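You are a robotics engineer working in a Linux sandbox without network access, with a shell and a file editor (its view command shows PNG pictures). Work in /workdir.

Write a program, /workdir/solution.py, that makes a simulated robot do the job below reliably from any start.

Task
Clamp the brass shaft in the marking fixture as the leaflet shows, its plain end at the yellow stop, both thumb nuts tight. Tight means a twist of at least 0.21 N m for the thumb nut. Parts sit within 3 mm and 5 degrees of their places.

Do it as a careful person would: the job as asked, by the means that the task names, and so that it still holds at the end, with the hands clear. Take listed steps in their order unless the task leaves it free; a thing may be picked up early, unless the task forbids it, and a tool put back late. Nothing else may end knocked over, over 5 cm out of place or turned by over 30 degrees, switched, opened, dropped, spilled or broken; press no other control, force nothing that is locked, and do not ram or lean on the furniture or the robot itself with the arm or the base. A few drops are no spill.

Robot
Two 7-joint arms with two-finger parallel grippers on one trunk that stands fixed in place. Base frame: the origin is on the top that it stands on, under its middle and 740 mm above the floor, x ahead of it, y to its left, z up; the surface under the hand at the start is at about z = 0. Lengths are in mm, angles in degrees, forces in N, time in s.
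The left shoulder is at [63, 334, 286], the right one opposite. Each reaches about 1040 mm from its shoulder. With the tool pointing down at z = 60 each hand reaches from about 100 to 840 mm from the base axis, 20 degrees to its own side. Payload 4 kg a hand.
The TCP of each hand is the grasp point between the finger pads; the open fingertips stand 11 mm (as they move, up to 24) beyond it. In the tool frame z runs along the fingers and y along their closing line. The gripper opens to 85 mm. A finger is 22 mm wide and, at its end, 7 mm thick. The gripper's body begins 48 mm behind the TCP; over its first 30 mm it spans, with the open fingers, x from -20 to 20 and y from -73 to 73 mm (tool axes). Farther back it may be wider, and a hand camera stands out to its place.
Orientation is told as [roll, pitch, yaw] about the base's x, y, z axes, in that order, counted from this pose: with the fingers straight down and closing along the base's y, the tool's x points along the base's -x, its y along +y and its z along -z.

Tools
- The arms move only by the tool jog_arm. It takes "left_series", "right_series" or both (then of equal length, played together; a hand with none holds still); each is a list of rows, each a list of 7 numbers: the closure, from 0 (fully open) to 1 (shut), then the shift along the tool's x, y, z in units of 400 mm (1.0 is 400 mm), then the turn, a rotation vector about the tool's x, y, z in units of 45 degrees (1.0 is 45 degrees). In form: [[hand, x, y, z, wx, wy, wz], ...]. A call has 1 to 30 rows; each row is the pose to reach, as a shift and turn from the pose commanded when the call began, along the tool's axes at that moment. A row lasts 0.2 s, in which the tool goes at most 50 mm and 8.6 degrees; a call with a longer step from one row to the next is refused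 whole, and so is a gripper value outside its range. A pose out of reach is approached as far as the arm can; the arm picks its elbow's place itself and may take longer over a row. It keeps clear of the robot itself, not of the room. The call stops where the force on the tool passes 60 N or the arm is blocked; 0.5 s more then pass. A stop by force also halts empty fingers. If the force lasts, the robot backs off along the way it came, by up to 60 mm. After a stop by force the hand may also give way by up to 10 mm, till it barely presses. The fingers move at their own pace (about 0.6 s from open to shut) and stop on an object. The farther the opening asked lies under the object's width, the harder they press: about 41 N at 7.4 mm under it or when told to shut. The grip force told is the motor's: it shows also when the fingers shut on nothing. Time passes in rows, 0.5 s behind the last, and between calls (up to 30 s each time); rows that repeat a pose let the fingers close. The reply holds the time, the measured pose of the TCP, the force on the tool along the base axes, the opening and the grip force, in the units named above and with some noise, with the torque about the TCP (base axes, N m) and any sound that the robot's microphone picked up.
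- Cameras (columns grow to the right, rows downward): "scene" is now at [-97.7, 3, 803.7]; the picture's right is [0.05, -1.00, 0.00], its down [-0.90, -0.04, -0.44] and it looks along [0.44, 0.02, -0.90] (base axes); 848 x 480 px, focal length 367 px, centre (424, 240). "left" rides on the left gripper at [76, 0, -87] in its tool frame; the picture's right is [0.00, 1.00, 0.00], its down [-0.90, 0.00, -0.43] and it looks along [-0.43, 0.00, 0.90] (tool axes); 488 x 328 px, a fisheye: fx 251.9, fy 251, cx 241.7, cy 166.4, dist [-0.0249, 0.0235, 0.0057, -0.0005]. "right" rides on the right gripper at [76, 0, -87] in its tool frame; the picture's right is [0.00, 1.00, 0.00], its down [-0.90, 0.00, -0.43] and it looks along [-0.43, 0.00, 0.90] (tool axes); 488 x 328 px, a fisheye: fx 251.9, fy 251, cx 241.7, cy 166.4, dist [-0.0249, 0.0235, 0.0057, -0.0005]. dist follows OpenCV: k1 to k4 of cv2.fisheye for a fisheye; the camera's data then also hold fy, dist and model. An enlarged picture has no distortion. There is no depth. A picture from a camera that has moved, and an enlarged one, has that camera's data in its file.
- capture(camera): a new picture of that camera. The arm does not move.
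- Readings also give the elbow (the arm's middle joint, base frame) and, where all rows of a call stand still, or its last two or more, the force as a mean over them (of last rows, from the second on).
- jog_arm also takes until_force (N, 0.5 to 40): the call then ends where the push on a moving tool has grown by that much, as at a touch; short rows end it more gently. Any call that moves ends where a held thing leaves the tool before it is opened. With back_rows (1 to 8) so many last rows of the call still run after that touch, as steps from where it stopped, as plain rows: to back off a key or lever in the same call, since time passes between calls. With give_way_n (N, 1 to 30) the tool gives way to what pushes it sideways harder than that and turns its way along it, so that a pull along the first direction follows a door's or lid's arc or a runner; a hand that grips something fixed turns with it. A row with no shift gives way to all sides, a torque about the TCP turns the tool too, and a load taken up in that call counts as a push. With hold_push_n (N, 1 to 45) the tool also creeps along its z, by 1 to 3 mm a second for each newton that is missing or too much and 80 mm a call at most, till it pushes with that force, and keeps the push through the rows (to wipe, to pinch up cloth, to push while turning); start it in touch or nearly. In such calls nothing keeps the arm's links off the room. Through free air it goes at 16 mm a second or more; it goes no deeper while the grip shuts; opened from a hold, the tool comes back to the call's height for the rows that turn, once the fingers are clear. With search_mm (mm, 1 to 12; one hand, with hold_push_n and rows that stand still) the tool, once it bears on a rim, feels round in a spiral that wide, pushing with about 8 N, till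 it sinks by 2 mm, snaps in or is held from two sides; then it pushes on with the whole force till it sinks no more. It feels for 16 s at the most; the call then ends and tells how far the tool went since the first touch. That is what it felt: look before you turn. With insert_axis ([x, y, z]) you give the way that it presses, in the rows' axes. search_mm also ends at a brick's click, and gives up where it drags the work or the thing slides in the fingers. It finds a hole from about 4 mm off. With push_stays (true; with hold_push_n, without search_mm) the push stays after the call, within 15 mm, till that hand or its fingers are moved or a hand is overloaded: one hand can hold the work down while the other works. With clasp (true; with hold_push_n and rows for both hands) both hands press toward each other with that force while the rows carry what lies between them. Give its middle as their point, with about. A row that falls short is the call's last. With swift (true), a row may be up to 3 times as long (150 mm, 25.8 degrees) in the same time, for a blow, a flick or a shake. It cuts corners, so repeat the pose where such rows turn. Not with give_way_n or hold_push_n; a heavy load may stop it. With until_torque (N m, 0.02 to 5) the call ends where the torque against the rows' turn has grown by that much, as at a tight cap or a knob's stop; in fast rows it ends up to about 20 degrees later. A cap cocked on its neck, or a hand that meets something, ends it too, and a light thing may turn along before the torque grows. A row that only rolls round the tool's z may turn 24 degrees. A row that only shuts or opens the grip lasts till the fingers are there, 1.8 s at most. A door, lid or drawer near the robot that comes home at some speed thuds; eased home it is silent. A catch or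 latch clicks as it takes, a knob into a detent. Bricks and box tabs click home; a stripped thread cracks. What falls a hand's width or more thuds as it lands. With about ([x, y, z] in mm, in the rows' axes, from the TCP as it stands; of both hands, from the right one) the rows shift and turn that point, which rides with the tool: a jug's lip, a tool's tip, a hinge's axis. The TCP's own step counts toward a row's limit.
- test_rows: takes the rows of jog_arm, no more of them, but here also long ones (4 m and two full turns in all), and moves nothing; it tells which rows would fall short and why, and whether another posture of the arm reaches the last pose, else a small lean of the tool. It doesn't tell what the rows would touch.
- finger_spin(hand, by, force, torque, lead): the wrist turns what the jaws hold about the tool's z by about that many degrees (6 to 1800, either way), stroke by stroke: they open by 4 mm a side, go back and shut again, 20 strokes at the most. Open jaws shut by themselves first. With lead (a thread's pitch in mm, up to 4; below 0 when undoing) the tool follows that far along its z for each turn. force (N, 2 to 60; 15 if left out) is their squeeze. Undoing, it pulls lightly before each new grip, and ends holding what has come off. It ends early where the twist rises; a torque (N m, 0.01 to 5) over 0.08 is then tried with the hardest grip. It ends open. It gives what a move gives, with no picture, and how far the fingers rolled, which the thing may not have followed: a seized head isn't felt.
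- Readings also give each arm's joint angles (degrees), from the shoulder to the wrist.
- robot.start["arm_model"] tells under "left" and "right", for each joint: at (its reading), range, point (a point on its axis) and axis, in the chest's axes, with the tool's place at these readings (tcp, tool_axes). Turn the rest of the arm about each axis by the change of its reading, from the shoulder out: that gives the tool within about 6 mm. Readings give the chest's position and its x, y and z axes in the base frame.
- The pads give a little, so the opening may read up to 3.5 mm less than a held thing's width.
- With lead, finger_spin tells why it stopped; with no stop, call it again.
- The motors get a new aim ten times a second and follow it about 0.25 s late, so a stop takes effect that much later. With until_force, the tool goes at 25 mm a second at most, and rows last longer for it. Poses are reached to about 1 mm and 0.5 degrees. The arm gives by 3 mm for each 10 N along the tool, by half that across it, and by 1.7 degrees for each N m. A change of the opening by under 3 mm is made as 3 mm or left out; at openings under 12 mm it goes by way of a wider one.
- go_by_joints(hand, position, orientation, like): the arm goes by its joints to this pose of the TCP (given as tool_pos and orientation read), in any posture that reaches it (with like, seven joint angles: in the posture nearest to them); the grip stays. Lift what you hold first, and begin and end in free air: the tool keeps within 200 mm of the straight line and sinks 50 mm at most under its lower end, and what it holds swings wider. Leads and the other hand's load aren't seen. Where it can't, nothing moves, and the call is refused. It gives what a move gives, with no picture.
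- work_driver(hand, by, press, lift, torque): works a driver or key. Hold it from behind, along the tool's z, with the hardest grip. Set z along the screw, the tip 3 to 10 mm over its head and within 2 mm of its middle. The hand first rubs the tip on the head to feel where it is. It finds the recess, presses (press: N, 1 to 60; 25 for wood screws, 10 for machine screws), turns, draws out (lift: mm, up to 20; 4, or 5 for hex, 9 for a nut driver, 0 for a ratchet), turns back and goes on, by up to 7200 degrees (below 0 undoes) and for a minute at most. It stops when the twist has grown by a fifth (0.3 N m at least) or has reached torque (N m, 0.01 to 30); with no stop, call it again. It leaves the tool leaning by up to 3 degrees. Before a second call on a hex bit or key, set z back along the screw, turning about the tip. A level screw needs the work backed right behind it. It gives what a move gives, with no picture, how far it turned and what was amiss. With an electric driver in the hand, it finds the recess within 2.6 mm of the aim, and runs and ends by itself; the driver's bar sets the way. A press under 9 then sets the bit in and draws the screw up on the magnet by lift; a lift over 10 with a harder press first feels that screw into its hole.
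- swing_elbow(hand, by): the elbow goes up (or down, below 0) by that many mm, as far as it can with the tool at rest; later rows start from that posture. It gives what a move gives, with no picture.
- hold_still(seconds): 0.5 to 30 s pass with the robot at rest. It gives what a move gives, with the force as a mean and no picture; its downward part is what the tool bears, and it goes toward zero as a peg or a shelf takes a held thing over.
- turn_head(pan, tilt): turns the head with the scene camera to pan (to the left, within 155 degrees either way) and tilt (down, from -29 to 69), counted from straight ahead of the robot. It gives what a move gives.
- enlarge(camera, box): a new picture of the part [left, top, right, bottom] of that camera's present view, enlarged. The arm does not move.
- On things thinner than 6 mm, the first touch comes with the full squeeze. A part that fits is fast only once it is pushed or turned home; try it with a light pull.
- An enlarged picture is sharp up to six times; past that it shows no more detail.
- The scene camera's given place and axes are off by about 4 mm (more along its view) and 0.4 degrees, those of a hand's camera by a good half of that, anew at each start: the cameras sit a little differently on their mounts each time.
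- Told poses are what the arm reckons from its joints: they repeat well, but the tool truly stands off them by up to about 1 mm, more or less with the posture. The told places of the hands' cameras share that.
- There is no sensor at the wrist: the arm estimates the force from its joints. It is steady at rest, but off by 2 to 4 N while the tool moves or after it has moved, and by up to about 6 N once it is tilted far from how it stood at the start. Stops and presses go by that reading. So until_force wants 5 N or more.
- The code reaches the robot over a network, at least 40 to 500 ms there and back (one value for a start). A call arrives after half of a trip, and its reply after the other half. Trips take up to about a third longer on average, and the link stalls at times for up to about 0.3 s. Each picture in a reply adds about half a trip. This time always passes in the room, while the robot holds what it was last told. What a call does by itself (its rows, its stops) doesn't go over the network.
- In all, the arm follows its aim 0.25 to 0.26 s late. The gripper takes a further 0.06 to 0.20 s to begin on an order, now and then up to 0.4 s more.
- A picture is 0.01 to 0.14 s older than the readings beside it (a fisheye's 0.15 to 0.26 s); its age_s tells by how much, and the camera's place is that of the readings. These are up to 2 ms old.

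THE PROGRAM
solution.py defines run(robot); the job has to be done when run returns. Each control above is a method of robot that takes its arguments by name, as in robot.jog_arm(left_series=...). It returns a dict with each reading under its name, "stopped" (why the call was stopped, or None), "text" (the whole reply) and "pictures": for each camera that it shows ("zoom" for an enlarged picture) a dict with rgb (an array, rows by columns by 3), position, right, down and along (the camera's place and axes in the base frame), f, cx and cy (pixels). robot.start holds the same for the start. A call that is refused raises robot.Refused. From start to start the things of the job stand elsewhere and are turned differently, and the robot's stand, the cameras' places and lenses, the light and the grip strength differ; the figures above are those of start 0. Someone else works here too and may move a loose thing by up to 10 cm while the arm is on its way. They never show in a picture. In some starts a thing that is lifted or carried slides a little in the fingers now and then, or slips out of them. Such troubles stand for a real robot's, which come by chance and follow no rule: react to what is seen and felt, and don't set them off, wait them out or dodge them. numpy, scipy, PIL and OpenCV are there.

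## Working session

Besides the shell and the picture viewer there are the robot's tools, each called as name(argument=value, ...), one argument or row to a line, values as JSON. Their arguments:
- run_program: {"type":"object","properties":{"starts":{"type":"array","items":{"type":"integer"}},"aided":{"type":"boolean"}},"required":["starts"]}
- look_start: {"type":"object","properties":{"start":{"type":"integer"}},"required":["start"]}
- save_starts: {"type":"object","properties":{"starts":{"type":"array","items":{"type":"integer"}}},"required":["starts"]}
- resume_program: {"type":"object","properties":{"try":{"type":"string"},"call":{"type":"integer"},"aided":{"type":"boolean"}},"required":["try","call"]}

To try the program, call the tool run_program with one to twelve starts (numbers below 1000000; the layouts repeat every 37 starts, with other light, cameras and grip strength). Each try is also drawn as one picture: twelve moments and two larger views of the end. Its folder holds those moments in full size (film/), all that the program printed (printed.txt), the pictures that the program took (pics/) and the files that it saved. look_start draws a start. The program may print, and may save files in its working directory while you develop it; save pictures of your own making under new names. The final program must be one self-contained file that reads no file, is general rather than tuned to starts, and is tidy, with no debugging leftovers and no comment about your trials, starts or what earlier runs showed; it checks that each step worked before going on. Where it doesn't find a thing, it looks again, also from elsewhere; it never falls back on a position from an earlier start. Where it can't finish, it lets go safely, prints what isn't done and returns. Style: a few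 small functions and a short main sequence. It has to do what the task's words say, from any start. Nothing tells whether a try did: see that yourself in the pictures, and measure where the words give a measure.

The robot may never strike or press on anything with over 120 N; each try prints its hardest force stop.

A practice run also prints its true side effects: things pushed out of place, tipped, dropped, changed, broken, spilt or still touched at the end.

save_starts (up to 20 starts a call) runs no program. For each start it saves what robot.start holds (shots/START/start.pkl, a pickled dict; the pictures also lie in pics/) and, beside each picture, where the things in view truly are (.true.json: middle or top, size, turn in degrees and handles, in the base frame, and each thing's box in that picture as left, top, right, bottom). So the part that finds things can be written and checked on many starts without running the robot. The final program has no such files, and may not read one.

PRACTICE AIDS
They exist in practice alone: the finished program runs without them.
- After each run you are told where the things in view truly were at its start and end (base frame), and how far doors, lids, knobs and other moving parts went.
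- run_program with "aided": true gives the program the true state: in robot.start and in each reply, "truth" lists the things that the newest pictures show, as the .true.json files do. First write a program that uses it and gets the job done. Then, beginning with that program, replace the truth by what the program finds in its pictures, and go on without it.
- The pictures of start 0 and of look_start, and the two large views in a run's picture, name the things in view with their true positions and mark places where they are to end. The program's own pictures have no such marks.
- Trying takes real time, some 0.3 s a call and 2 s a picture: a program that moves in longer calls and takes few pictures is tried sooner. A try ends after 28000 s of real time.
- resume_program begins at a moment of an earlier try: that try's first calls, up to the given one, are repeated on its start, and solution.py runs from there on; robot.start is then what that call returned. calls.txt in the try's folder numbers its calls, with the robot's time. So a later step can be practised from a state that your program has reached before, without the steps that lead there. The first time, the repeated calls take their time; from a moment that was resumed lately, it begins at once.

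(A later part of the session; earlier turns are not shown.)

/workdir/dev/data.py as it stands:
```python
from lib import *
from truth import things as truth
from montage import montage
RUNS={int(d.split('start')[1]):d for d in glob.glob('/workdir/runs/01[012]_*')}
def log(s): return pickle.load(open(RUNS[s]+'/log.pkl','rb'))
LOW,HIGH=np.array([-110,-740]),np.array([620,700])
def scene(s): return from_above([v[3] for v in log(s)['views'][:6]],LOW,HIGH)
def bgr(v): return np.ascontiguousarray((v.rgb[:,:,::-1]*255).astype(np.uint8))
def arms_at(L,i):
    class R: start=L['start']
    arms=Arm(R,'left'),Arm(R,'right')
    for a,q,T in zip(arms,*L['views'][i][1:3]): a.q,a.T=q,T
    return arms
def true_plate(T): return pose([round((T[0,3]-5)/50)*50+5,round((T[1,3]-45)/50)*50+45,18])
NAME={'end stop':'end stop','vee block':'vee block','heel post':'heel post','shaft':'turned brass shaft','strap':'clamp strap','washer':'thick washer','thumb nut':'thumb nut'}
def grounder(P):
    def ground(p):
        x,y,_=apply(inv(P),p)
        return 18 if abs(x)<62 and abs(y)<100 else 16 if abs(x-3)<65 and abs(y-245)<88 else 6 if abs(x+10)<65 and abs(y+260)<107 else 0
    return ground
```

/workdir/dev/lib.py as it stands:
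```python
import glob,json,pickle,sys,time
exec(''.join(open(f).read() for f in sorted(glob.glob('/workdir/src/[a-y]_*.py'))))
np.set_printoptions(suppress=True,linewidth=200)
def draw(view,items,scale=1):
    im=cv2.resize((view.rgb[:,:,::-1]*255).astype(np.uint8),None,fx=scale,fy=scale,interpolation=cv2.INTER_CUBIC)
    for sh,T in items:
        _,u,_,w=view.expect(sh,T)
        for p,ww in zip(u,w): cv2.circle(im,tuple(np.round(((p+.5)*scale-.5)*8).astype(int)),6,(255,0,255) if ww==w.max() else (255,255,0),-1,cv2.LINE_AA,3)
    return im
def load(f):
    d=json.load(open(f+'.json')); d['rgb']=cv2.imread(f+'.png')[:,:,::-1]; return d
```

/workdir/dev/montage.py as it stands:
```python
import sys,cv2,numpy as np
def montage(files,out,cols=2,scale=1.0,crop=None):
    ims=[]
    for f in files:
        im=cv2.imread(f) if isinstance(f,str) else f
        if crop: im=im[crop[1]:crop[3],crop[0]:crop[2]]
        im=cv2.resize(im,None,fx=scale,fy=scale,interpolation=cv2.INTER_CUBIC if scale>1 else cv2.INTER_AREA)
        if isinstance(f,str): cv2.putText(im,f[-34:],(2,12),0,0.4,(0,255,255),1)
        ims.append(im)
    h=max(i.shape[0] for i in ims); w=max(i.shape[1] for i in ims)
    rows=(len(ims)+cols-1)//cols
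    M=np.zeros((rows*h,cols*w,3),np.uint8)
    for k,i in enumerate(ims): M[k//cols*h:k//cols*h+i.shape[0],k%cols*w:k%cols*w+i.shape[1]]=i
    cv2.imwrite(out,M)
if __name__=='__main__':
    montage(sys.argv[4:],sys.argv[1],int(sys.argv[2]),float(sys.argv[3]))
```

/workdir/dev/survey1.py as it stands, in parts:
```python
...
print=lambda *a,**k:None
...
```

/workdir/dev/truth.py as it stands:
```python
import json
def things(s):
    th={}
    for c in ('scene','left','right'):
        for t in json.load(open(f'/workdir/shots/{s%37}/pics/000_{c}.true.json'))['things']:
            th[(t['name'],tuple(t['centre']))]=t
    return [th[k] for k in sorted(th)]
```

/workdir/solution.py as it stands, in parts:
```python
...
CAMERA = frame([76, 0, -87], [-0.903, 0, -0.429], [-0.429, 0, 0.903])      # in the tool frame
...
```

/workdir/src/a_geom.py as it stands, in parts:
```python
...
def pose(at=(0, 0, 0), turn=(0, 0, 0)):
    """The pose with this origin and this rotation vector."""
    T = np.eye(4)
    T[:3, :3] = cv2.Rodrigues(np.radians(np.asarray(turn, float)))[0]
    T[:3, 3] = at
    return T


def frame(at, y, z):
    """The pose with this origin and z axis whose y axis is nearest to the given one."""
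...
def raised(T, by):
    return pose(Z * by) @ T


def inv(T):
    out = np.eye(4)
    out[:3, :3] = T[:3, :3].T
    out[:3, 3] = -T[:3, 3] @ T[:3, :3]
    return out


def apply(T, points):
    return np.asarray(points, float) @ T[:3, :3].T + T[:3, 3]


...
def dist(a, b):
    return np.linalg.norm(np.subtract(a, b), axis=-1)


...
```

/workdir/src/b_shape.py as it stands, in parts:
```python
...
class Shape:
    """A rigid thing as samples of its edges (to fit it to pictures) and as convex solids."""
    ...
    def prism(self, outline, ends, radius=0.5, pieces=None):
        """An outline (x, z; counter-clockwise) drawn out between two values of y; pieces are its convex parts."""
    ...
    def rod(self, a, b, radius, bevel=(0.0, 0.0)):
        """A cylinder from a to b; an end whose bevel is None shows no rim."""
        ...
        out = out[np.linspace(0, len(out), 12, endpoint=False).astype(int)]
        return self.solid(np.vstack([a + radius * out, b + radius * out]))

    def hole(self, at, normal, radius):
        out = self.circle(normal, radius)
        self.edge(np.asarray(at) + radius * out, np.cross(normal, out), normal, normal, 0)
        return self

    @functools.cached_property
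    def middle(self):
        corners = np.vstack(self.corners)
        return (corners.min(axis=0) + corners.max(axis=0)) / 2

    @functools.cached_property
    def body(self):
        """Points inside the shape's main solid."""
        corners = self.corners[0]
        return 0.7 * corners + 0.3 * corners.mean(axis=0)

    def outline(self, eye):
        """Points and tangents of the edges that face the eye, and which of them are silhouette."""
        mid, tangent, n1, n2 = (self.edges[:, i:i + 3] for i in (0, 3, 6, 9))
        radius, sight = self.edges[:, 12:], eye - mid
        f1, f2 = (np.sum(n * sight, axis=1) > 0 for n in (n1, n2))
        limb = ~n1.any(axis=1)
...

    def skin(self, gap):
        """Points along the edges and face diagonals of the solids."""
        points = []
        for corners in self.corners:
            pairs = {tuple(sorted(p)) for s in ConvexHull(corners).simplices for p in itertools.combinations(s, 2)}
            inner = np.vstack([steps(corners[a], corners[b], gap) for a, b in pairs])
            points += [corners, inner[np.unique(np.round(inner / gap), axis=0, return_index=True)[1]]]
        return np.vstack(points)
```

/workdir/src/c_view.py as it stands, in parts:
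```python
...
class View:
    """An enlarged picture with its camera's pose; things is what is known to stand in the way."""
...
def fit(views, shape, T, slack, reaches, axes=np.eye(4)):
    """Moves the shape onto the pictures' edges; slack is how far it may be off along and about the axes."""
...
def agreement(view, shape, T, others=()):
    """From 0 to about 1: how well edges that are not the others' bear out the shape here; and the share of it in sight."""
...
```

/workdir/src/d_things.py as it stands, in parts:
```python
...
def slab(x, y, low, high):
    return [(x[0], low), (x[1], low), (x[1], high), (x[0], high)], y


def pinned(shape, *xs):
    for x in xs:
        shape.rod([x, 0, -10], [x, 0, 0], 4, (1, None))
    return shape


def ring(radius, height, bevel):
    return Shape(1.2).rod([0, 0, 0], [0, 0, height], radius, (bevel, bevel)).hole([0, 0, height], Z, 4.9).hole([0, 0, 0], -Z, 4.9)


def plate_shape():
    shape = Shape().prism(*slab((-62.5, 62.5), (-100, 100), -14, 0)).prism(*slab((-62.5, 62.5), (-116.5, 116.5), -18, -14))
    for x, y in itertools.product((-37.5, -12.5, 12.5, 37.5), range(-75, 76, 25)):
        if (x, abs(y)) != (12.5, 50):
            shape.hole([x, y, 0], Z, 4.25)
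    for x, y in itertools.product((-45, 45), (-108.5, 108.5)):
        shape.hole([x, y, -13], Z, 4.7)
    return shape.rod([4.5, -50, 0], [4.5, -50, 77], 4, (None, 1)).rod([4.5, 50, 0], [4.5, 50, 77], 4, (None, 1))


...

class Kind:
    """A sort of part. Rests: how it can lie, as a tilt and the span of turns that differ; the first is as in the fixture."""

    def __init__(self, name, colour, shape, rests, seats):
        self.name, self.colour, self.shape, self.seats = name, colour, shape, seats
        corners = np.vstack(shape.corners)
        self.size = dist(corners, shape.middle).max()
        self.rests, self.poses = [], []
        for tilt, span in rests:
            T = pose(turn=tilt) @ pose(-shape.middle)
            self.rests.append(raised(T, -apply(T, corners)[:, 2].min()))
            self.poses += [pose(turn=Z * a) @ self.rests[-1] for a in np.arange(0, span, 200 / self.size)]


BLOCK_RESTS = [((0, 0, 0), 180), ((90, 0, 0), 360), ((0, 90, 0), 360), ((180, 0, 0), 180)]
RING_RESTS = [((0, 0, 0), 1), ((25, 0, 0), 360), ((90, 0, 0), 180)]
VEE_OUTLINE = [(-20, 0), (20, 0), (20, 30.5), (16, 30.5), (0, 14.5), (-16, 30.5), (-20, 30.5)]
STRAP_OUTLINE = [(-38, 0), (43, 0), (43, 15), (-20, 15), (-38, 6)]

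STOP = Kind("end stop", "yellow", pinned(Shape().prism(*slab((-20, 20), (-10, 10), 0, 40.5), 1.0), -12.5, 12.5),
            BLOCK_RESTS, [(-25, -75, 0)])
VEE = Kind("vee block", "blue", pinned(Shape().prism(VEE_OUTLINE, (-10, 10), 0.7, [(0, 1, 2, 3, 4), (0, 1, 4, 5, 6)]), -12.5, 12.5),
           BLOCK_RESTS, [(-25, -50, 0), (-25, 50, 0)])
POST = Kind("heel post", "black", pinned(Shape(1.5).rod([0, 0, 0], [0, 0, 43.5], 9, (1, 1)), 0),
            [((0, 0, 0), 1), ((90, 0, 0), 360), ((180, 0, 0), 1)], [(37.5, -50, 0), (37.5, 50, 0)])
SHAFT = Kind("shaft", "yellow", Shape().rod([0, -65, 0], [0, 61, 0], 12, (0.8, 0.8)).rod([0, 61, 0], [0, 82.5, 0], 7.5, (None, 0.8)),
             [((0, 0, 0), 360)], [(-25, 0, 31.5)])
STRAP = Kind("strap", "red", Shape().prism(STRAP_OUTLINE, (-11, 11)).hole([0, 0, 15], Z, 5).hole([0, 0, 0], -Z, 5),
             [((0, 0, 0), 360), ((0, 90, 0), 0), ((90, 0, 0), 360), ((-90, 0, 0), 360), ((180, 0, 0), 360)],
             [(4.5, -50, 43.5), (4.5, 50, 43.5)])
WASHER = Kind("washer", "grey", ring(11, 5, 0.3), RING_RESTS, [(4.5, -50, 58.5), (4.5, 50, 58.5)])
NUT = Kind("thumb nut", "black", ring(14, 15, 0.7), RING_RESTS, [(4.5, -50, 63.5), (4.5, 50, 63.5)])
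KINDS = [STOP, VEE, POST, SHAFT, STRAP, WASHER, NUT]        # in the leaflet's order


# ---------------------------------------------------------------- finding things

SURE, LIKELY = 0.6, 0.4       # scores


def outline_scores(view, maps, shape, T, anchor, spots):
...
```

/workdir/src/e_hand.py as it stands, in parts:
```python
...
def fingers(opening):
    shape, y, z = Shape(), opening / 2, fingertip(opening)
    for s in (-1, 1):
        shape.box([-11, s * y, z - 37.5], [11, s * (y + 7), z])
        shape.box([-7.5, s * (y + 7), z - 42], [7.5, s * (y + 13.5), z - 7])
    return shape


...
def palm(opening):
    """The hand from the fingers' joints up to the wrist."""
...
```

View /tmp/c1.png

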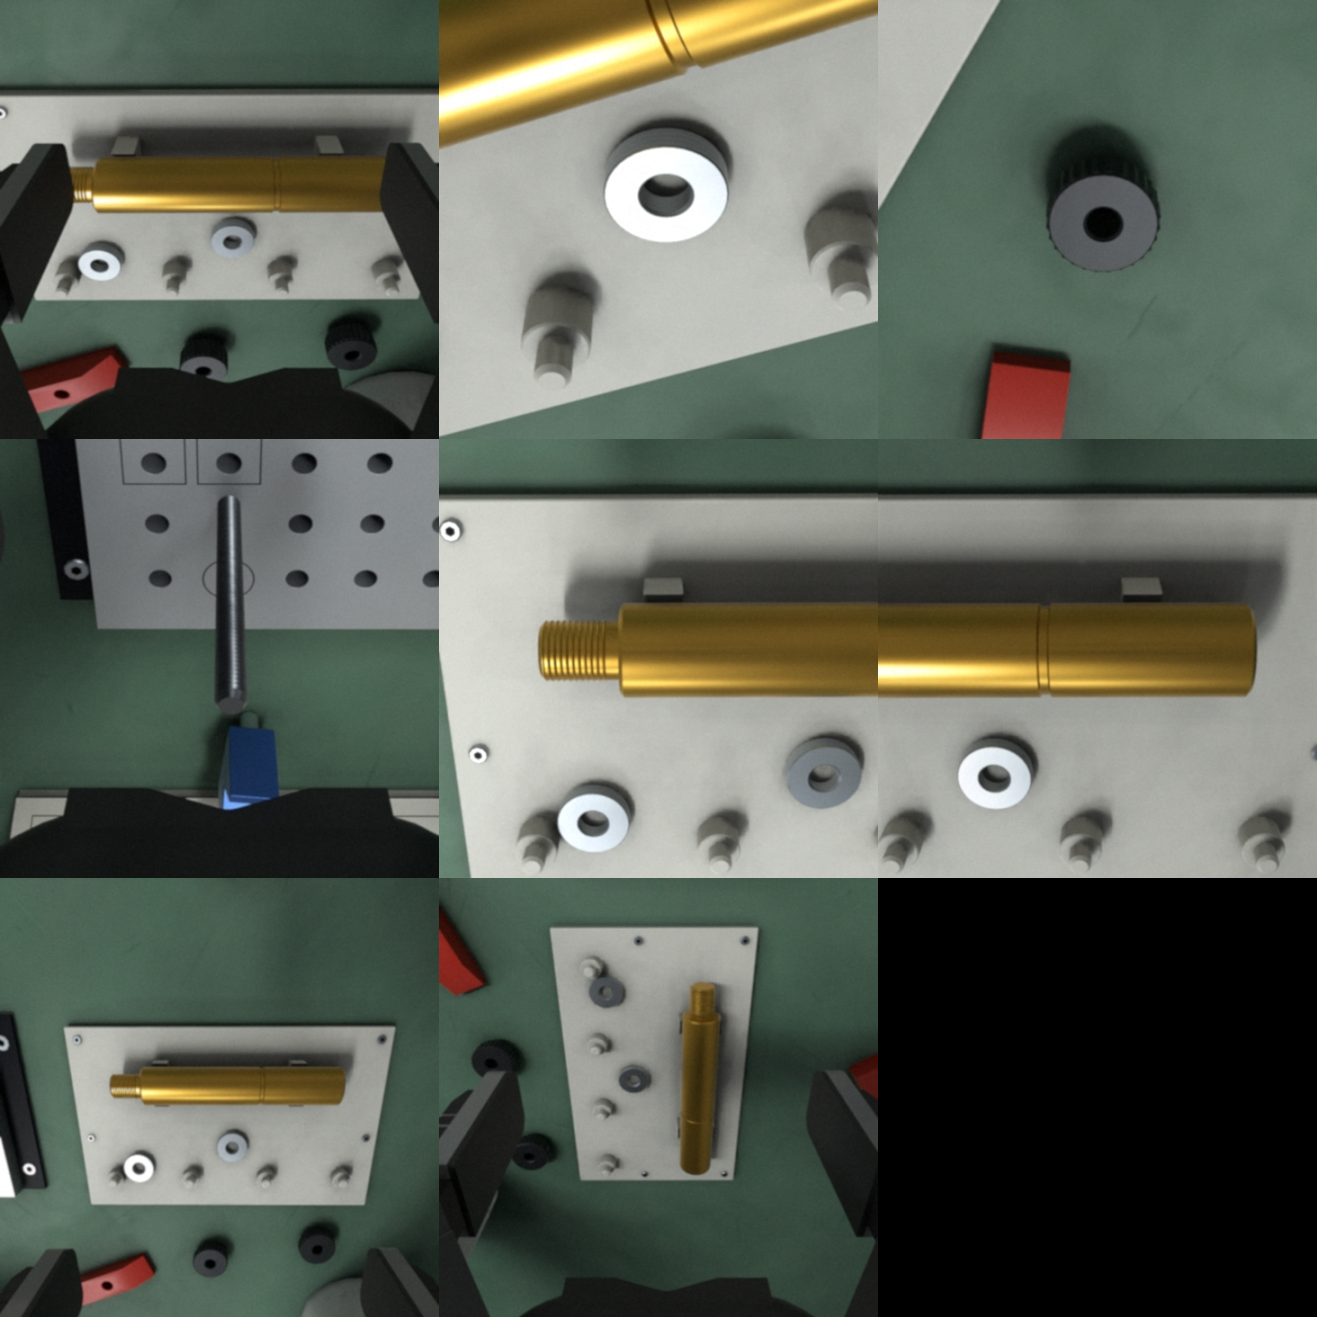

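View /tmp/c2.png

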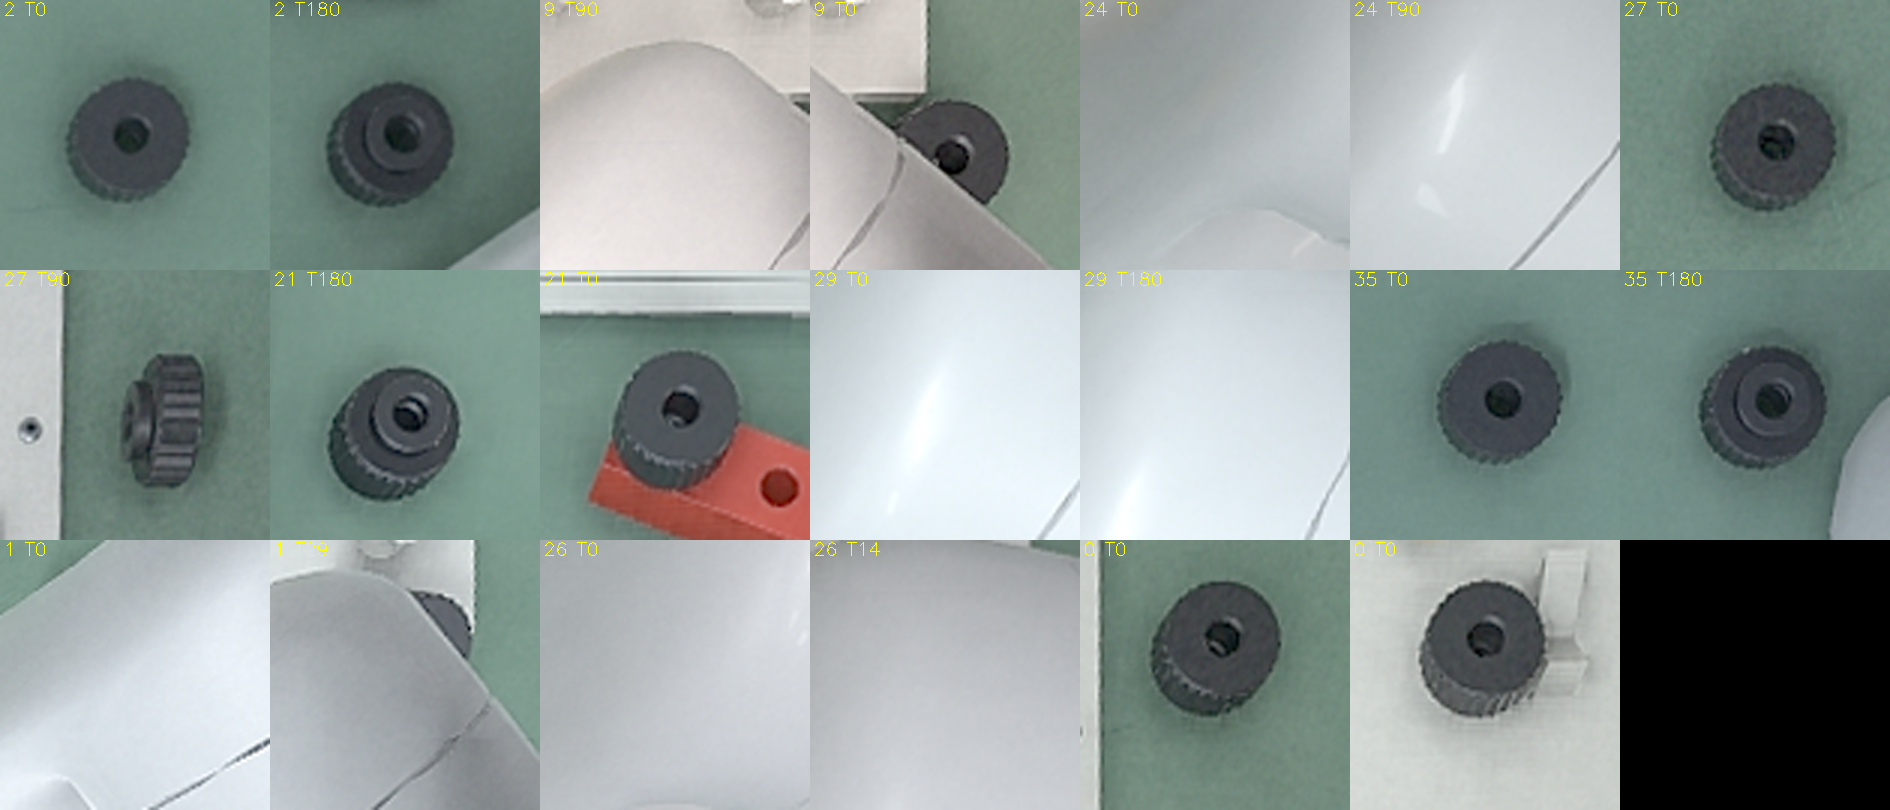

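```bash
cd /workdir/dev && git add -A ../src ../dev >/dev/null 2>&1; printf 'runs\nshots\npics\nstart0\n__pycache__\n' > ../.gitignore; ./py - <<'E'
from data import *
L=log(0)
for i in (6,7,8,9,10,11):
    cam,qs,Ts,p=L['views'][i]; T=Ts[cam=='right']
    C=inv(T)@frame(p['position'],p['down'],p['along'])
    print(cam,p['rgb'].shape,round(p['f'],1),p['cx'],p['cy'],C[:3,3].round(1),C[:3,2].round(3),[k for k in p if k!='rgb'][6:])
p=json.load(open('/workdir/start0/pics/000_left.json')); print(p)
print(L['start'].keys())
l=pickle.load(open('/workdir/runs/008_start3/log.pkl','rb'))
for e in l[:6]:
    p=e[6]; print(e[0],e[1:3],p['rgb'].shape,round(p['f'],1),p['cx'],p['cy'])
E
git -C /workdir status --short | head -3; sed -n 1,60p exp1.py | cut -c1-200 | head -50
```

```text
left (488, 488, 3) 371.1 238.3 336.3 [ 75.9  -0.2 -87.7] [-0.434 -0.003  0.901] ['cy', 'age_s']
right (488, 488, 3) 371.1 238.3 336.3 [ 76.2  -0.7 -87. ] [-0.43   0.002  0.903] ['cy', 'age_s']
left (488, 488, 3) 371.1 238.3 336.3 [ 74.3  -0.7 -88. ] [-0.431  0.003  0.903] ['cy', 'age_s']
left (488, 488, 3) 718.8 235.8 415.7 [ 74.2  -0.9 -88.1] [-0.43   0.004  0.903] ['cy', 'age_s']
right (488, 488, 3) 371.1 238.3 336.3 [ 76.4   0.4 -86.9] [-0.433 -0.     0.901] ['cy', 'age_s']
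right (488, 488, 3) 718.8 235.8 415.7 [ 76.4   0.4 -86.8] [-0.433  0.     0.901] ['cy', 'age_s']
{'position': [408.2, 397.9, 431.3], 'right': [0.0016, 1.0, -0.0002], 'down': [0.9031, -0.0013, 0.4294], 'along': [0.4294, -0.0009, -0.9031], 'f': 251.9, 'cx': 241.7, 'cy': 166.4, 'fy': 251.0, 'dist': [-0.0249, 0.0235, 0.0057, -0.0005], 'model': 'fisheye', 'age_s': 0.245}
dict_keys(['stopped', 'text', 'clock', 'left_tool_pos', 'left_orientation', 'left_ft_force', 'left_torque', 'left_grip_width', 'left_grip_force', 'left_joint angles', 'left_elbow', 'right_tool_pos', 'right_orientation', 'right_ft_force', 'right_torque', 'right_grip_width', 'right_grip_force', 'right_joint angles', 'right_elbow', 'chest position', 'chest axes', 'head pan, tilt', 'arm_model'])
front ('scene', array([331.5,  39.5, 298.3])) (480, 848, 3) 1389.5 212.0 658.2
front ('scene', array([331.4,  39.5, 298.2])) (480, 848, 3) 2779.1 354.6 1099.6
side ('scene', array([331.7,  40.2, 298.1])) (480, 848, 3) 1389.5 212.0 658.2
side ('scene', array([331.6,  40.2, 298.1])) (480, 848, 3) 2779.1 354.6 1099.6
vee ('right', array([314.2,  14.9,  70.1])) (488, 488, 3) 1060.1 252.2 -279.5
vee ('right', array([358.2,  81.2,  69.6])) (488, 488, 3) 1058.9 242.4 -284.0
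import time
np.set_printoptions(suppress=True,linewidth=200)
def down(at,yaw=0,lean=(0,0,0)): return pose(at,lean)@pose(turn=[0,0,yaw])@pose(turn=[0,180,0])
def joints(a,T,like=None):
    o=Rotation.from_matrix(T[:3,:3]*[-1,1,-1]).as_euler('xyz',degrees=True)
    r=a.note(a.robot.go_by_joints(hand=a.side,position=T[:3,3].tolist(),orientation=o.tolist(),**({'like':like} if like else {})))
    print('joints',r['clock'],a.q)
def run(robot):
    L,R=Arm(robot,'left'),Arm(robot,'right')
    L.jog(line(L.T,raised(L.T,340-L.T[2,3]))); R.jog(line(R.T,raised(R.T,340-R.T[2,3])))
    joints(L,down([60,570,330]),[-90,0,0,110,0,70,-90]); joints(R,down([60,-570,330]),[-90,0,0,110,0,70,90])
    for pan,tilt in ((-100,35),(100,35),(0,69)):
        r=robot.turn_head(pan=pan,tilt=tilt); print(r['clock'],list(r['pictures']))
        if not r['pictures']: robot.capture(camera='scene')
    def test(a,path,tag):
        r=robot.test_rows(**{a.side+'_series':a.rows(path)}); print(tag,r['text'][:230])
    joints(R,down([250,-200,200],-90),[30,0,0,110,0,70,0])
    robot.enlarge(camera='right',box=[0,0,488,328])
    R.jog(line(R.aim,down([250,-100,150],0)@pose(turn=[0,45,0])));  robot.capture(camera='right')
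    R.jog(line(R.aim,down([250,-200,200],-90)))
    # approach the trunk
    test(R,[down([200,0,200],-90),down([200,0,40],-90)]+[down([x,0,40],-90) for x in range(170,40,-10)],'trunk knuckle first')
    test(R,[down([200,0,200],-180),down([200,0,40],-180)]+[down([x,0,40],-180) for x in range(170,40,-10)],'trunk side')
    test(R,[down([200,0,200],0),down([200,0,40],0)]+[down([x,0,40],0) for x in range(200,70,-10)],'trunk camera first')
    test(R,[down([250,-330,200],-180,[0,40,0]),down([250,-330,30],-180,[0,40,0])]+[down([x,-330,30],-180,[0,40,0]) for x in range(200,80,-10)],'own base, camera out')
    test(R,[down([250,-330,200],-90,[0,40,0]),down([250,-330,30],-90,[0,40,0])]+[down([x,-330,30],-90,[0,40,0]) for x in range(200,80,-10)],'own base, camera side')
    test(R,[down([250,100,200],-180),down([230,250,30],-180)]+[down([x,270,30],-180) for x in range(200,80,-10)],'other base')
    # long turn in one call
    for tag,wrap in (('wrapped',True),('unwrapped',False)):
        R.jog(line(R.aim,down([300,-100,200],-10)))
        rows=[[0,0,0,0,0,0,((w+180)%360-180 if wrap else w)/45] for w in range(20,260,20)]
        try:
            t=R.note(robot.jog_arm(right_series=rows)); print(tag,t['stopped'],t['clock'],t['right_orientation'],R.q)
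            t=R.note(robot.jog_arm(right_series=[[0,0,0,0,0,0,-w/45] for w in range(20,140,20)]))
        except robot.Refused as e: print(tag,'refused',e)
    print('elbow',R.q,R.elbow_up(R.q).round(1),R.chain(R.q)[1][3],R.chain(R.elbow_up(R.q))[1][3])
    c=robot.hold_still(seconds=.5)['clock']
    r=R.note(robot.swing_elbow(hand='right',by=300)); print(r['clock']-c,R.q,r['stopped'],r['right_elbow'])
    for goal in (down([300,-50,120],-90),down([250,-20,90],-130),down([280,-60,80],-100)):
        R.jog(line(R.aim,goal))
        for i in range(5):
            D=goal@inv(R.T); print((goal[:3,3]-R.T[:3,3]).round(1),turn_of(D).round(2),end=' | ')
            R.jog([R.aim] if i==0 else [D@R.aim])
        print()
    R.jog(line(R.aim,down([280,-60,200],-100)))bash: git: command not found
```

```bash
cd /workdir && rm -f .gitignore; mkdir -p old && cp -r src old/src_c2; grep -h -A3 -E "trunk|base" runs/009_start27/printed.txt | cut -c1-330 | head -30; ./dev/py - <<'E'
from data import *
L=log(0); a=arms_at(L,0)
print(a[0].foot,a[1].foot,a[0].points.round(0).tolist(),a[0].range.tolist())
E
```

```text
trunk knuckle first right hand would fall short: row 10, 11, 12, 13, 14, 15 (row 10: the arm would meet the robot's body; short by 9.0 mm and 0.0 degrees; no clear posture reaches the last pose from here)
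trunk side right hand would fall short: row 14, 15 (row 14: the arm would meet the robot's body; short by 5.0 mm and 0.0 degrees; no clear posture reaches the last pose from here; it does with the tool turned by [-11.0, 11.0, 0.0] degrees ab
trunk camera first right hand would fall short: row 13, 14, 15 (row 13: the arm would meet the robot's body; short by 4.0 mm and 0.0 degrees; no clear posture reaches the last pose from here; it does with the tool turned by [-11.0, 11.0, 0.0] degree
own base, camera out right hand would fall short: row 12, 13, 14 (row 12: the arm would meet the robot's body; short by 4.0 mm and 0.0 degrees; no clear posture reaches the last pose from here)
own base, camera side right hand would fall short: row 7, 8, 9, 10, 11, 12, 13, 14 (row 7: the arm would meet the robot's body; short by 4.0 mm and 0.0 degrees; no clear posture reaches the last pose from here)
other base right hand would fall short: row 9, 10, 11, 12, 13, 14 (row 9: the arm would meet the other arm; short by 8.0 mm and 0.0 degrees; no clear posture reaches the last pose from here)
wrapped None 48.7 [-0.1, -0.2, 109.5] [101.2  53.2 108.  117.5 -50.   86.8 -49.4]
unwrapped None 58.8 [-0.3, 0.1, 109.6] [102.1  52.6 107.5 117.7 -49.5  85.6 -50.4]
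elbow [ 67.7  11.5  28.3 116.5  -6.5  53.5  14. ] [ 63.1  11.2  22.8 116.4  -5.1  53.4  12.4] [  98.68340828 -252.11135919  697.45467318] [ 103.42675256 -257.54079614  697.96777239]
[ 60. 330.   0.] [  60. -330.    0.] [[60.0, 330.0, 158.0], [63.0, 334.0, 286.0], [146.0, 279.0, 471.0], [229.0, 215.0, 654.0], [399.0, 335.0, 652.0], [484.0, 398.0, 653.0], [485.0, 398.0, 486.0]] [[-175.0, 175.0], [-126.0, 126.0], [-175.0, 175.0], [2.0, 145.0], [-175.0, 175.0], [-117.0, 117.0], [-175.0, 175.0]]
```

```bash
cd /workdir && python3 - <<'E'
import re
s=open('src/d_things.py').read()
a=s.index('def ring('); b=s.index('def plate_shape')
s=s[:a]+'''def bored(shape, height, radius):
    return shape.hole([0, 0, height], Z, radius).hole([0, 0, 0], -Z, radius)


'''+s[b:]
a=s.index('class Kind'); b=s.index('# ---------------------------------------------------------------- finding things')
s=s[:a]+'''class Kind:
    """A sort of part.

    rests: how it can lie, each a tilt and the span of turns about the vertical that look different;
    faces: where it can be gripped, each a closing axis, a width and the corners of the patch that the pads touch;
    alike: the turn about its own z after which it is the same again (0 if it is round);
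    seats: its poses on the plate; entry: how far it sinks from the first touch to its seat.
    """

    def __init__(self, name, colour, shape, rests, faces, alike, seats, entry):
        self.name, self.colour, self.shape, self.faces = name, colour, shape, faces
        self.alike, self.seats, self.entry = alike, seats, entry
        self.size = dist(shape.pieces, shape.middle).max()
        self.rests, self.poses = [], []
        for tilt, span in rests:
            T = pose(turn=tilt) @ pose(-shape.middle)
            self.rests.append(raised(T, -apply(T, shape.pieces)[..., 2].min()))
            self.poses += [pose(turn=Z * a) @ self.rests[-1] for a in np.arange(0, span, 200 / self.size)]

    def twins(self, T):
        """The poses that can't be told from this one; of a round part, some with a level y axis."""
        if not self.alike:
            T = frame(T[:3, 3], np.cross(Z, T[:3, 2]) if abs(T[2, 2]) < 0.9999 else Y, T[:3, 2])
        return np.array([T @ pose(turn=Z * a) for a in range(0, 360, self.alike or 15)])


def pair(x, z):
    return [pose([x, y, z]) for y in (-50, 50)]


UP, OVER, SIDE, END = (0, 0, 0), (180, 0, 0), (90, 0, 0), (0, 90, 0)
BLOCK_RESTS = [(UP, 180), (SIDE, 360), (END, 360), (OVER, 180)]
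VEE_OUTLINE = [(-20, 0), (20, 0), (20, 30.5), (16, 30.5), (0, 14.5), (-16, 30.5), (-20, 30.5)]

STOP = Kind("end stop", "yellow", pinned(Shape().prism(*slab((-20, 20), (-10, 10), 0, 40.5), 1.0), -12.5, 12.5), BLOCK_RESTS,
            [(X, 40, (0, -9, 1), (0, 9, 39.5)), (Y, 20, (-19, 0, 1), (19, 0, 39.5))], 180, [pose([-25, -75, 0])], 10)
VEE = Kind("vee block", "blue", pinned(Shape().prism(VEE_OUTLINE, (-10, 10), 0.7, [(0, 1, 2, 3, 4), (0, 1, 4, 5, 6)]), -12.5, 12.5),
           BLOCK_RESTS, [(X, 40, (0, -9.5, 1), (0, 9.5, 30)), (Y, 20, (-19, 0, 1), (19, 0, 17))], 180, pair(-25, 0), 10)
POST = Kind("heel post", "black", pinned(Shape(1.5).rod([0, 0, 0], [0, 0, 43.5], 9, (1, 1)), 0), [(UP, 1), (SIDE, 360), (OVER, 1)],
            [(Y, 18, (0, 0, 1), (0, 0, 42.5))], 0, pair(37.5, 0), 10)
SHAFT = Kind("shaft", "yellow", Shape().rod([0, 0, 0], [0, 0, 126], 12, (0.8, 0.8)).rod([0, 0, 126], [0, 0, 147.5], 7.5, (None, 0.8)),
             [(SIDE, 360)], [(Y, 24, (0, 0, 58), (0, 0, 78))], 0, [pose([-25, -65, 31.5], -90 * X)], 21)
STRAP = Kind("strap", "red", bored(Shape().prism([(-38, 0), (43, 0), (43, 15), (-20, 15), (-38, 6)], (-11, 11)), 15, 5),
             [(UP, 360), (SIDE, 360), ((-90, 0, 0), 360), (OVER, 360)],
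             [(Y, 22, (-20, 0, 0.5), (30, 0, 14.5)), (Z, 15, (-20, -10.5, 7.5), (30, 10.5, 7.5))], 360, pair(4.5, 43.5), 33.5)
WASHER = Kind("washer", "grey", bored(Shape(1.2).rod([0, 0, 0], [0, 0, 5], 11, (0.3, 0.3)), 5, 4.9), [(UP, 1), ((25, 0, 0), 360)],
              [(Y, 22, (0, 0, 0.3), (0, 0, 4.7))], 0, pair(4.5, 58.5), 18.5)
NUT = Kind("thumb nut", "black", bored(Shape(1.2).rod([0, 0, 4], [0, 0, 15], 13.8, (0.5, 0.5)).rod([0, 0, 0], [0, 0, 4], 9, (0.3, None)), 15, 4.3),
           [(UP, 1), (SIDE, 360), (OVER, 1), ((25, 0, 0), 360)], [(Y, 28, (0, 0, 4.5), (0, 0, 14.5))], 0, pair(4.5, 63.5), 13.5)
KINDS = [STOP, VEE, POST, SHAFT, STRAP, WASHER, NUT]        # in the leaflet's order


'''+s[b:]
open('src/d_things.py','w').write(s)
s=open('src/b_shape.py').read()
s=s.replace('''    @functools.cached_property
    def middle(self):
        corners = np.vstack(self.corners)
        return (corners.min(axis=0) + corners.max(axis=0)) / 2
''','''    @functools.cached_property
    def pieces(self):
        """The corners of the solids, in one array."""
        return np.array([np.resize(corners, (24, 3)) for corners in self.corners])

    @functools.cached_property
    def middle(self):
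        return (self.pieces.min(axis=(0, 1)) + self.pieces.max(axis=(0, 1))) / 2
''')
s=s[:s.index('    def skin(')].rstrip()+'\n\n\n'
open('src/b_shape.py','w').write(s)
E
cat > /tmp/t2.py <<'E'
from data import *
l=pickle.load(open('/workdir/runs/007_start3/log.pkl','rb'))+pickle.load(open('/workdir/runs/008_start3/log.pkl','rb'))
TP,m=pickle.load(open('/tmp/cal3.pkl','rb'))
print(TP[:3,3])
ims=[]
def show(ids,k,T,slack):
    vs=[View(l[i][6],m) for i in ids]
    for v,i in zip(vs,ids):
        tool=v.told@inv(CAMERA); v.things=[(fingers(85),tool),(palm(85),tool)]
    T=fit(vs,k.shape,T,slack,(6,4,3,2,1,1,.5,.5)); print(k.name,apply(T,k.shape.middle).round(1),T[:3,2].round(3),[np.round(agreement(v,k.shape,T),2) for v in vs])
    for v in vs: ims.append(draw(v,[(k.shape,T)]))
show([17,30,31],NUT,pose([144,-288,0]),[5,5,5,3,3,3])
show([15,28,29,30,31],SHAFT,pose([275,-287,23],-90*X),[5,5,5,3,3,3])
show([16,28,29,30,31],WASHER,pose([229,-218,6]),[5,5,5,3,3,3])
montage([ims[i] for i in (0,1,2,4,5,6,7,8)],'/tmp/c1.png',4)
E
dev/py /tmp/t2.py
```

```text
[253.63677926  44.32422468  17.79306109]
thumb nut [ 143.4 -288.2    8.4] [0.017 0.024 1.   ] [array([0., 0.]), array([0.55, 1.  ]), array([0.4 , 0.76])]
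shaft [ 274.1 -213.3   23.1] [-0.002  1.    -0.002] [array([0.57, 0.77]), array([0.71, 0.59]), array([0.77, 0.58]), array([0.7, 1. ]), array([0.58, 1.  ])]
washer [ 227.9 -218.3    8.3] [-0.025  0.006  1.   ] [array([0.91, 1.  ]), array([0.77, 1.  ]), array([0.83, 1.  ]), array([0.47, 1.  ]), array([0.52, 1.  ])]
```

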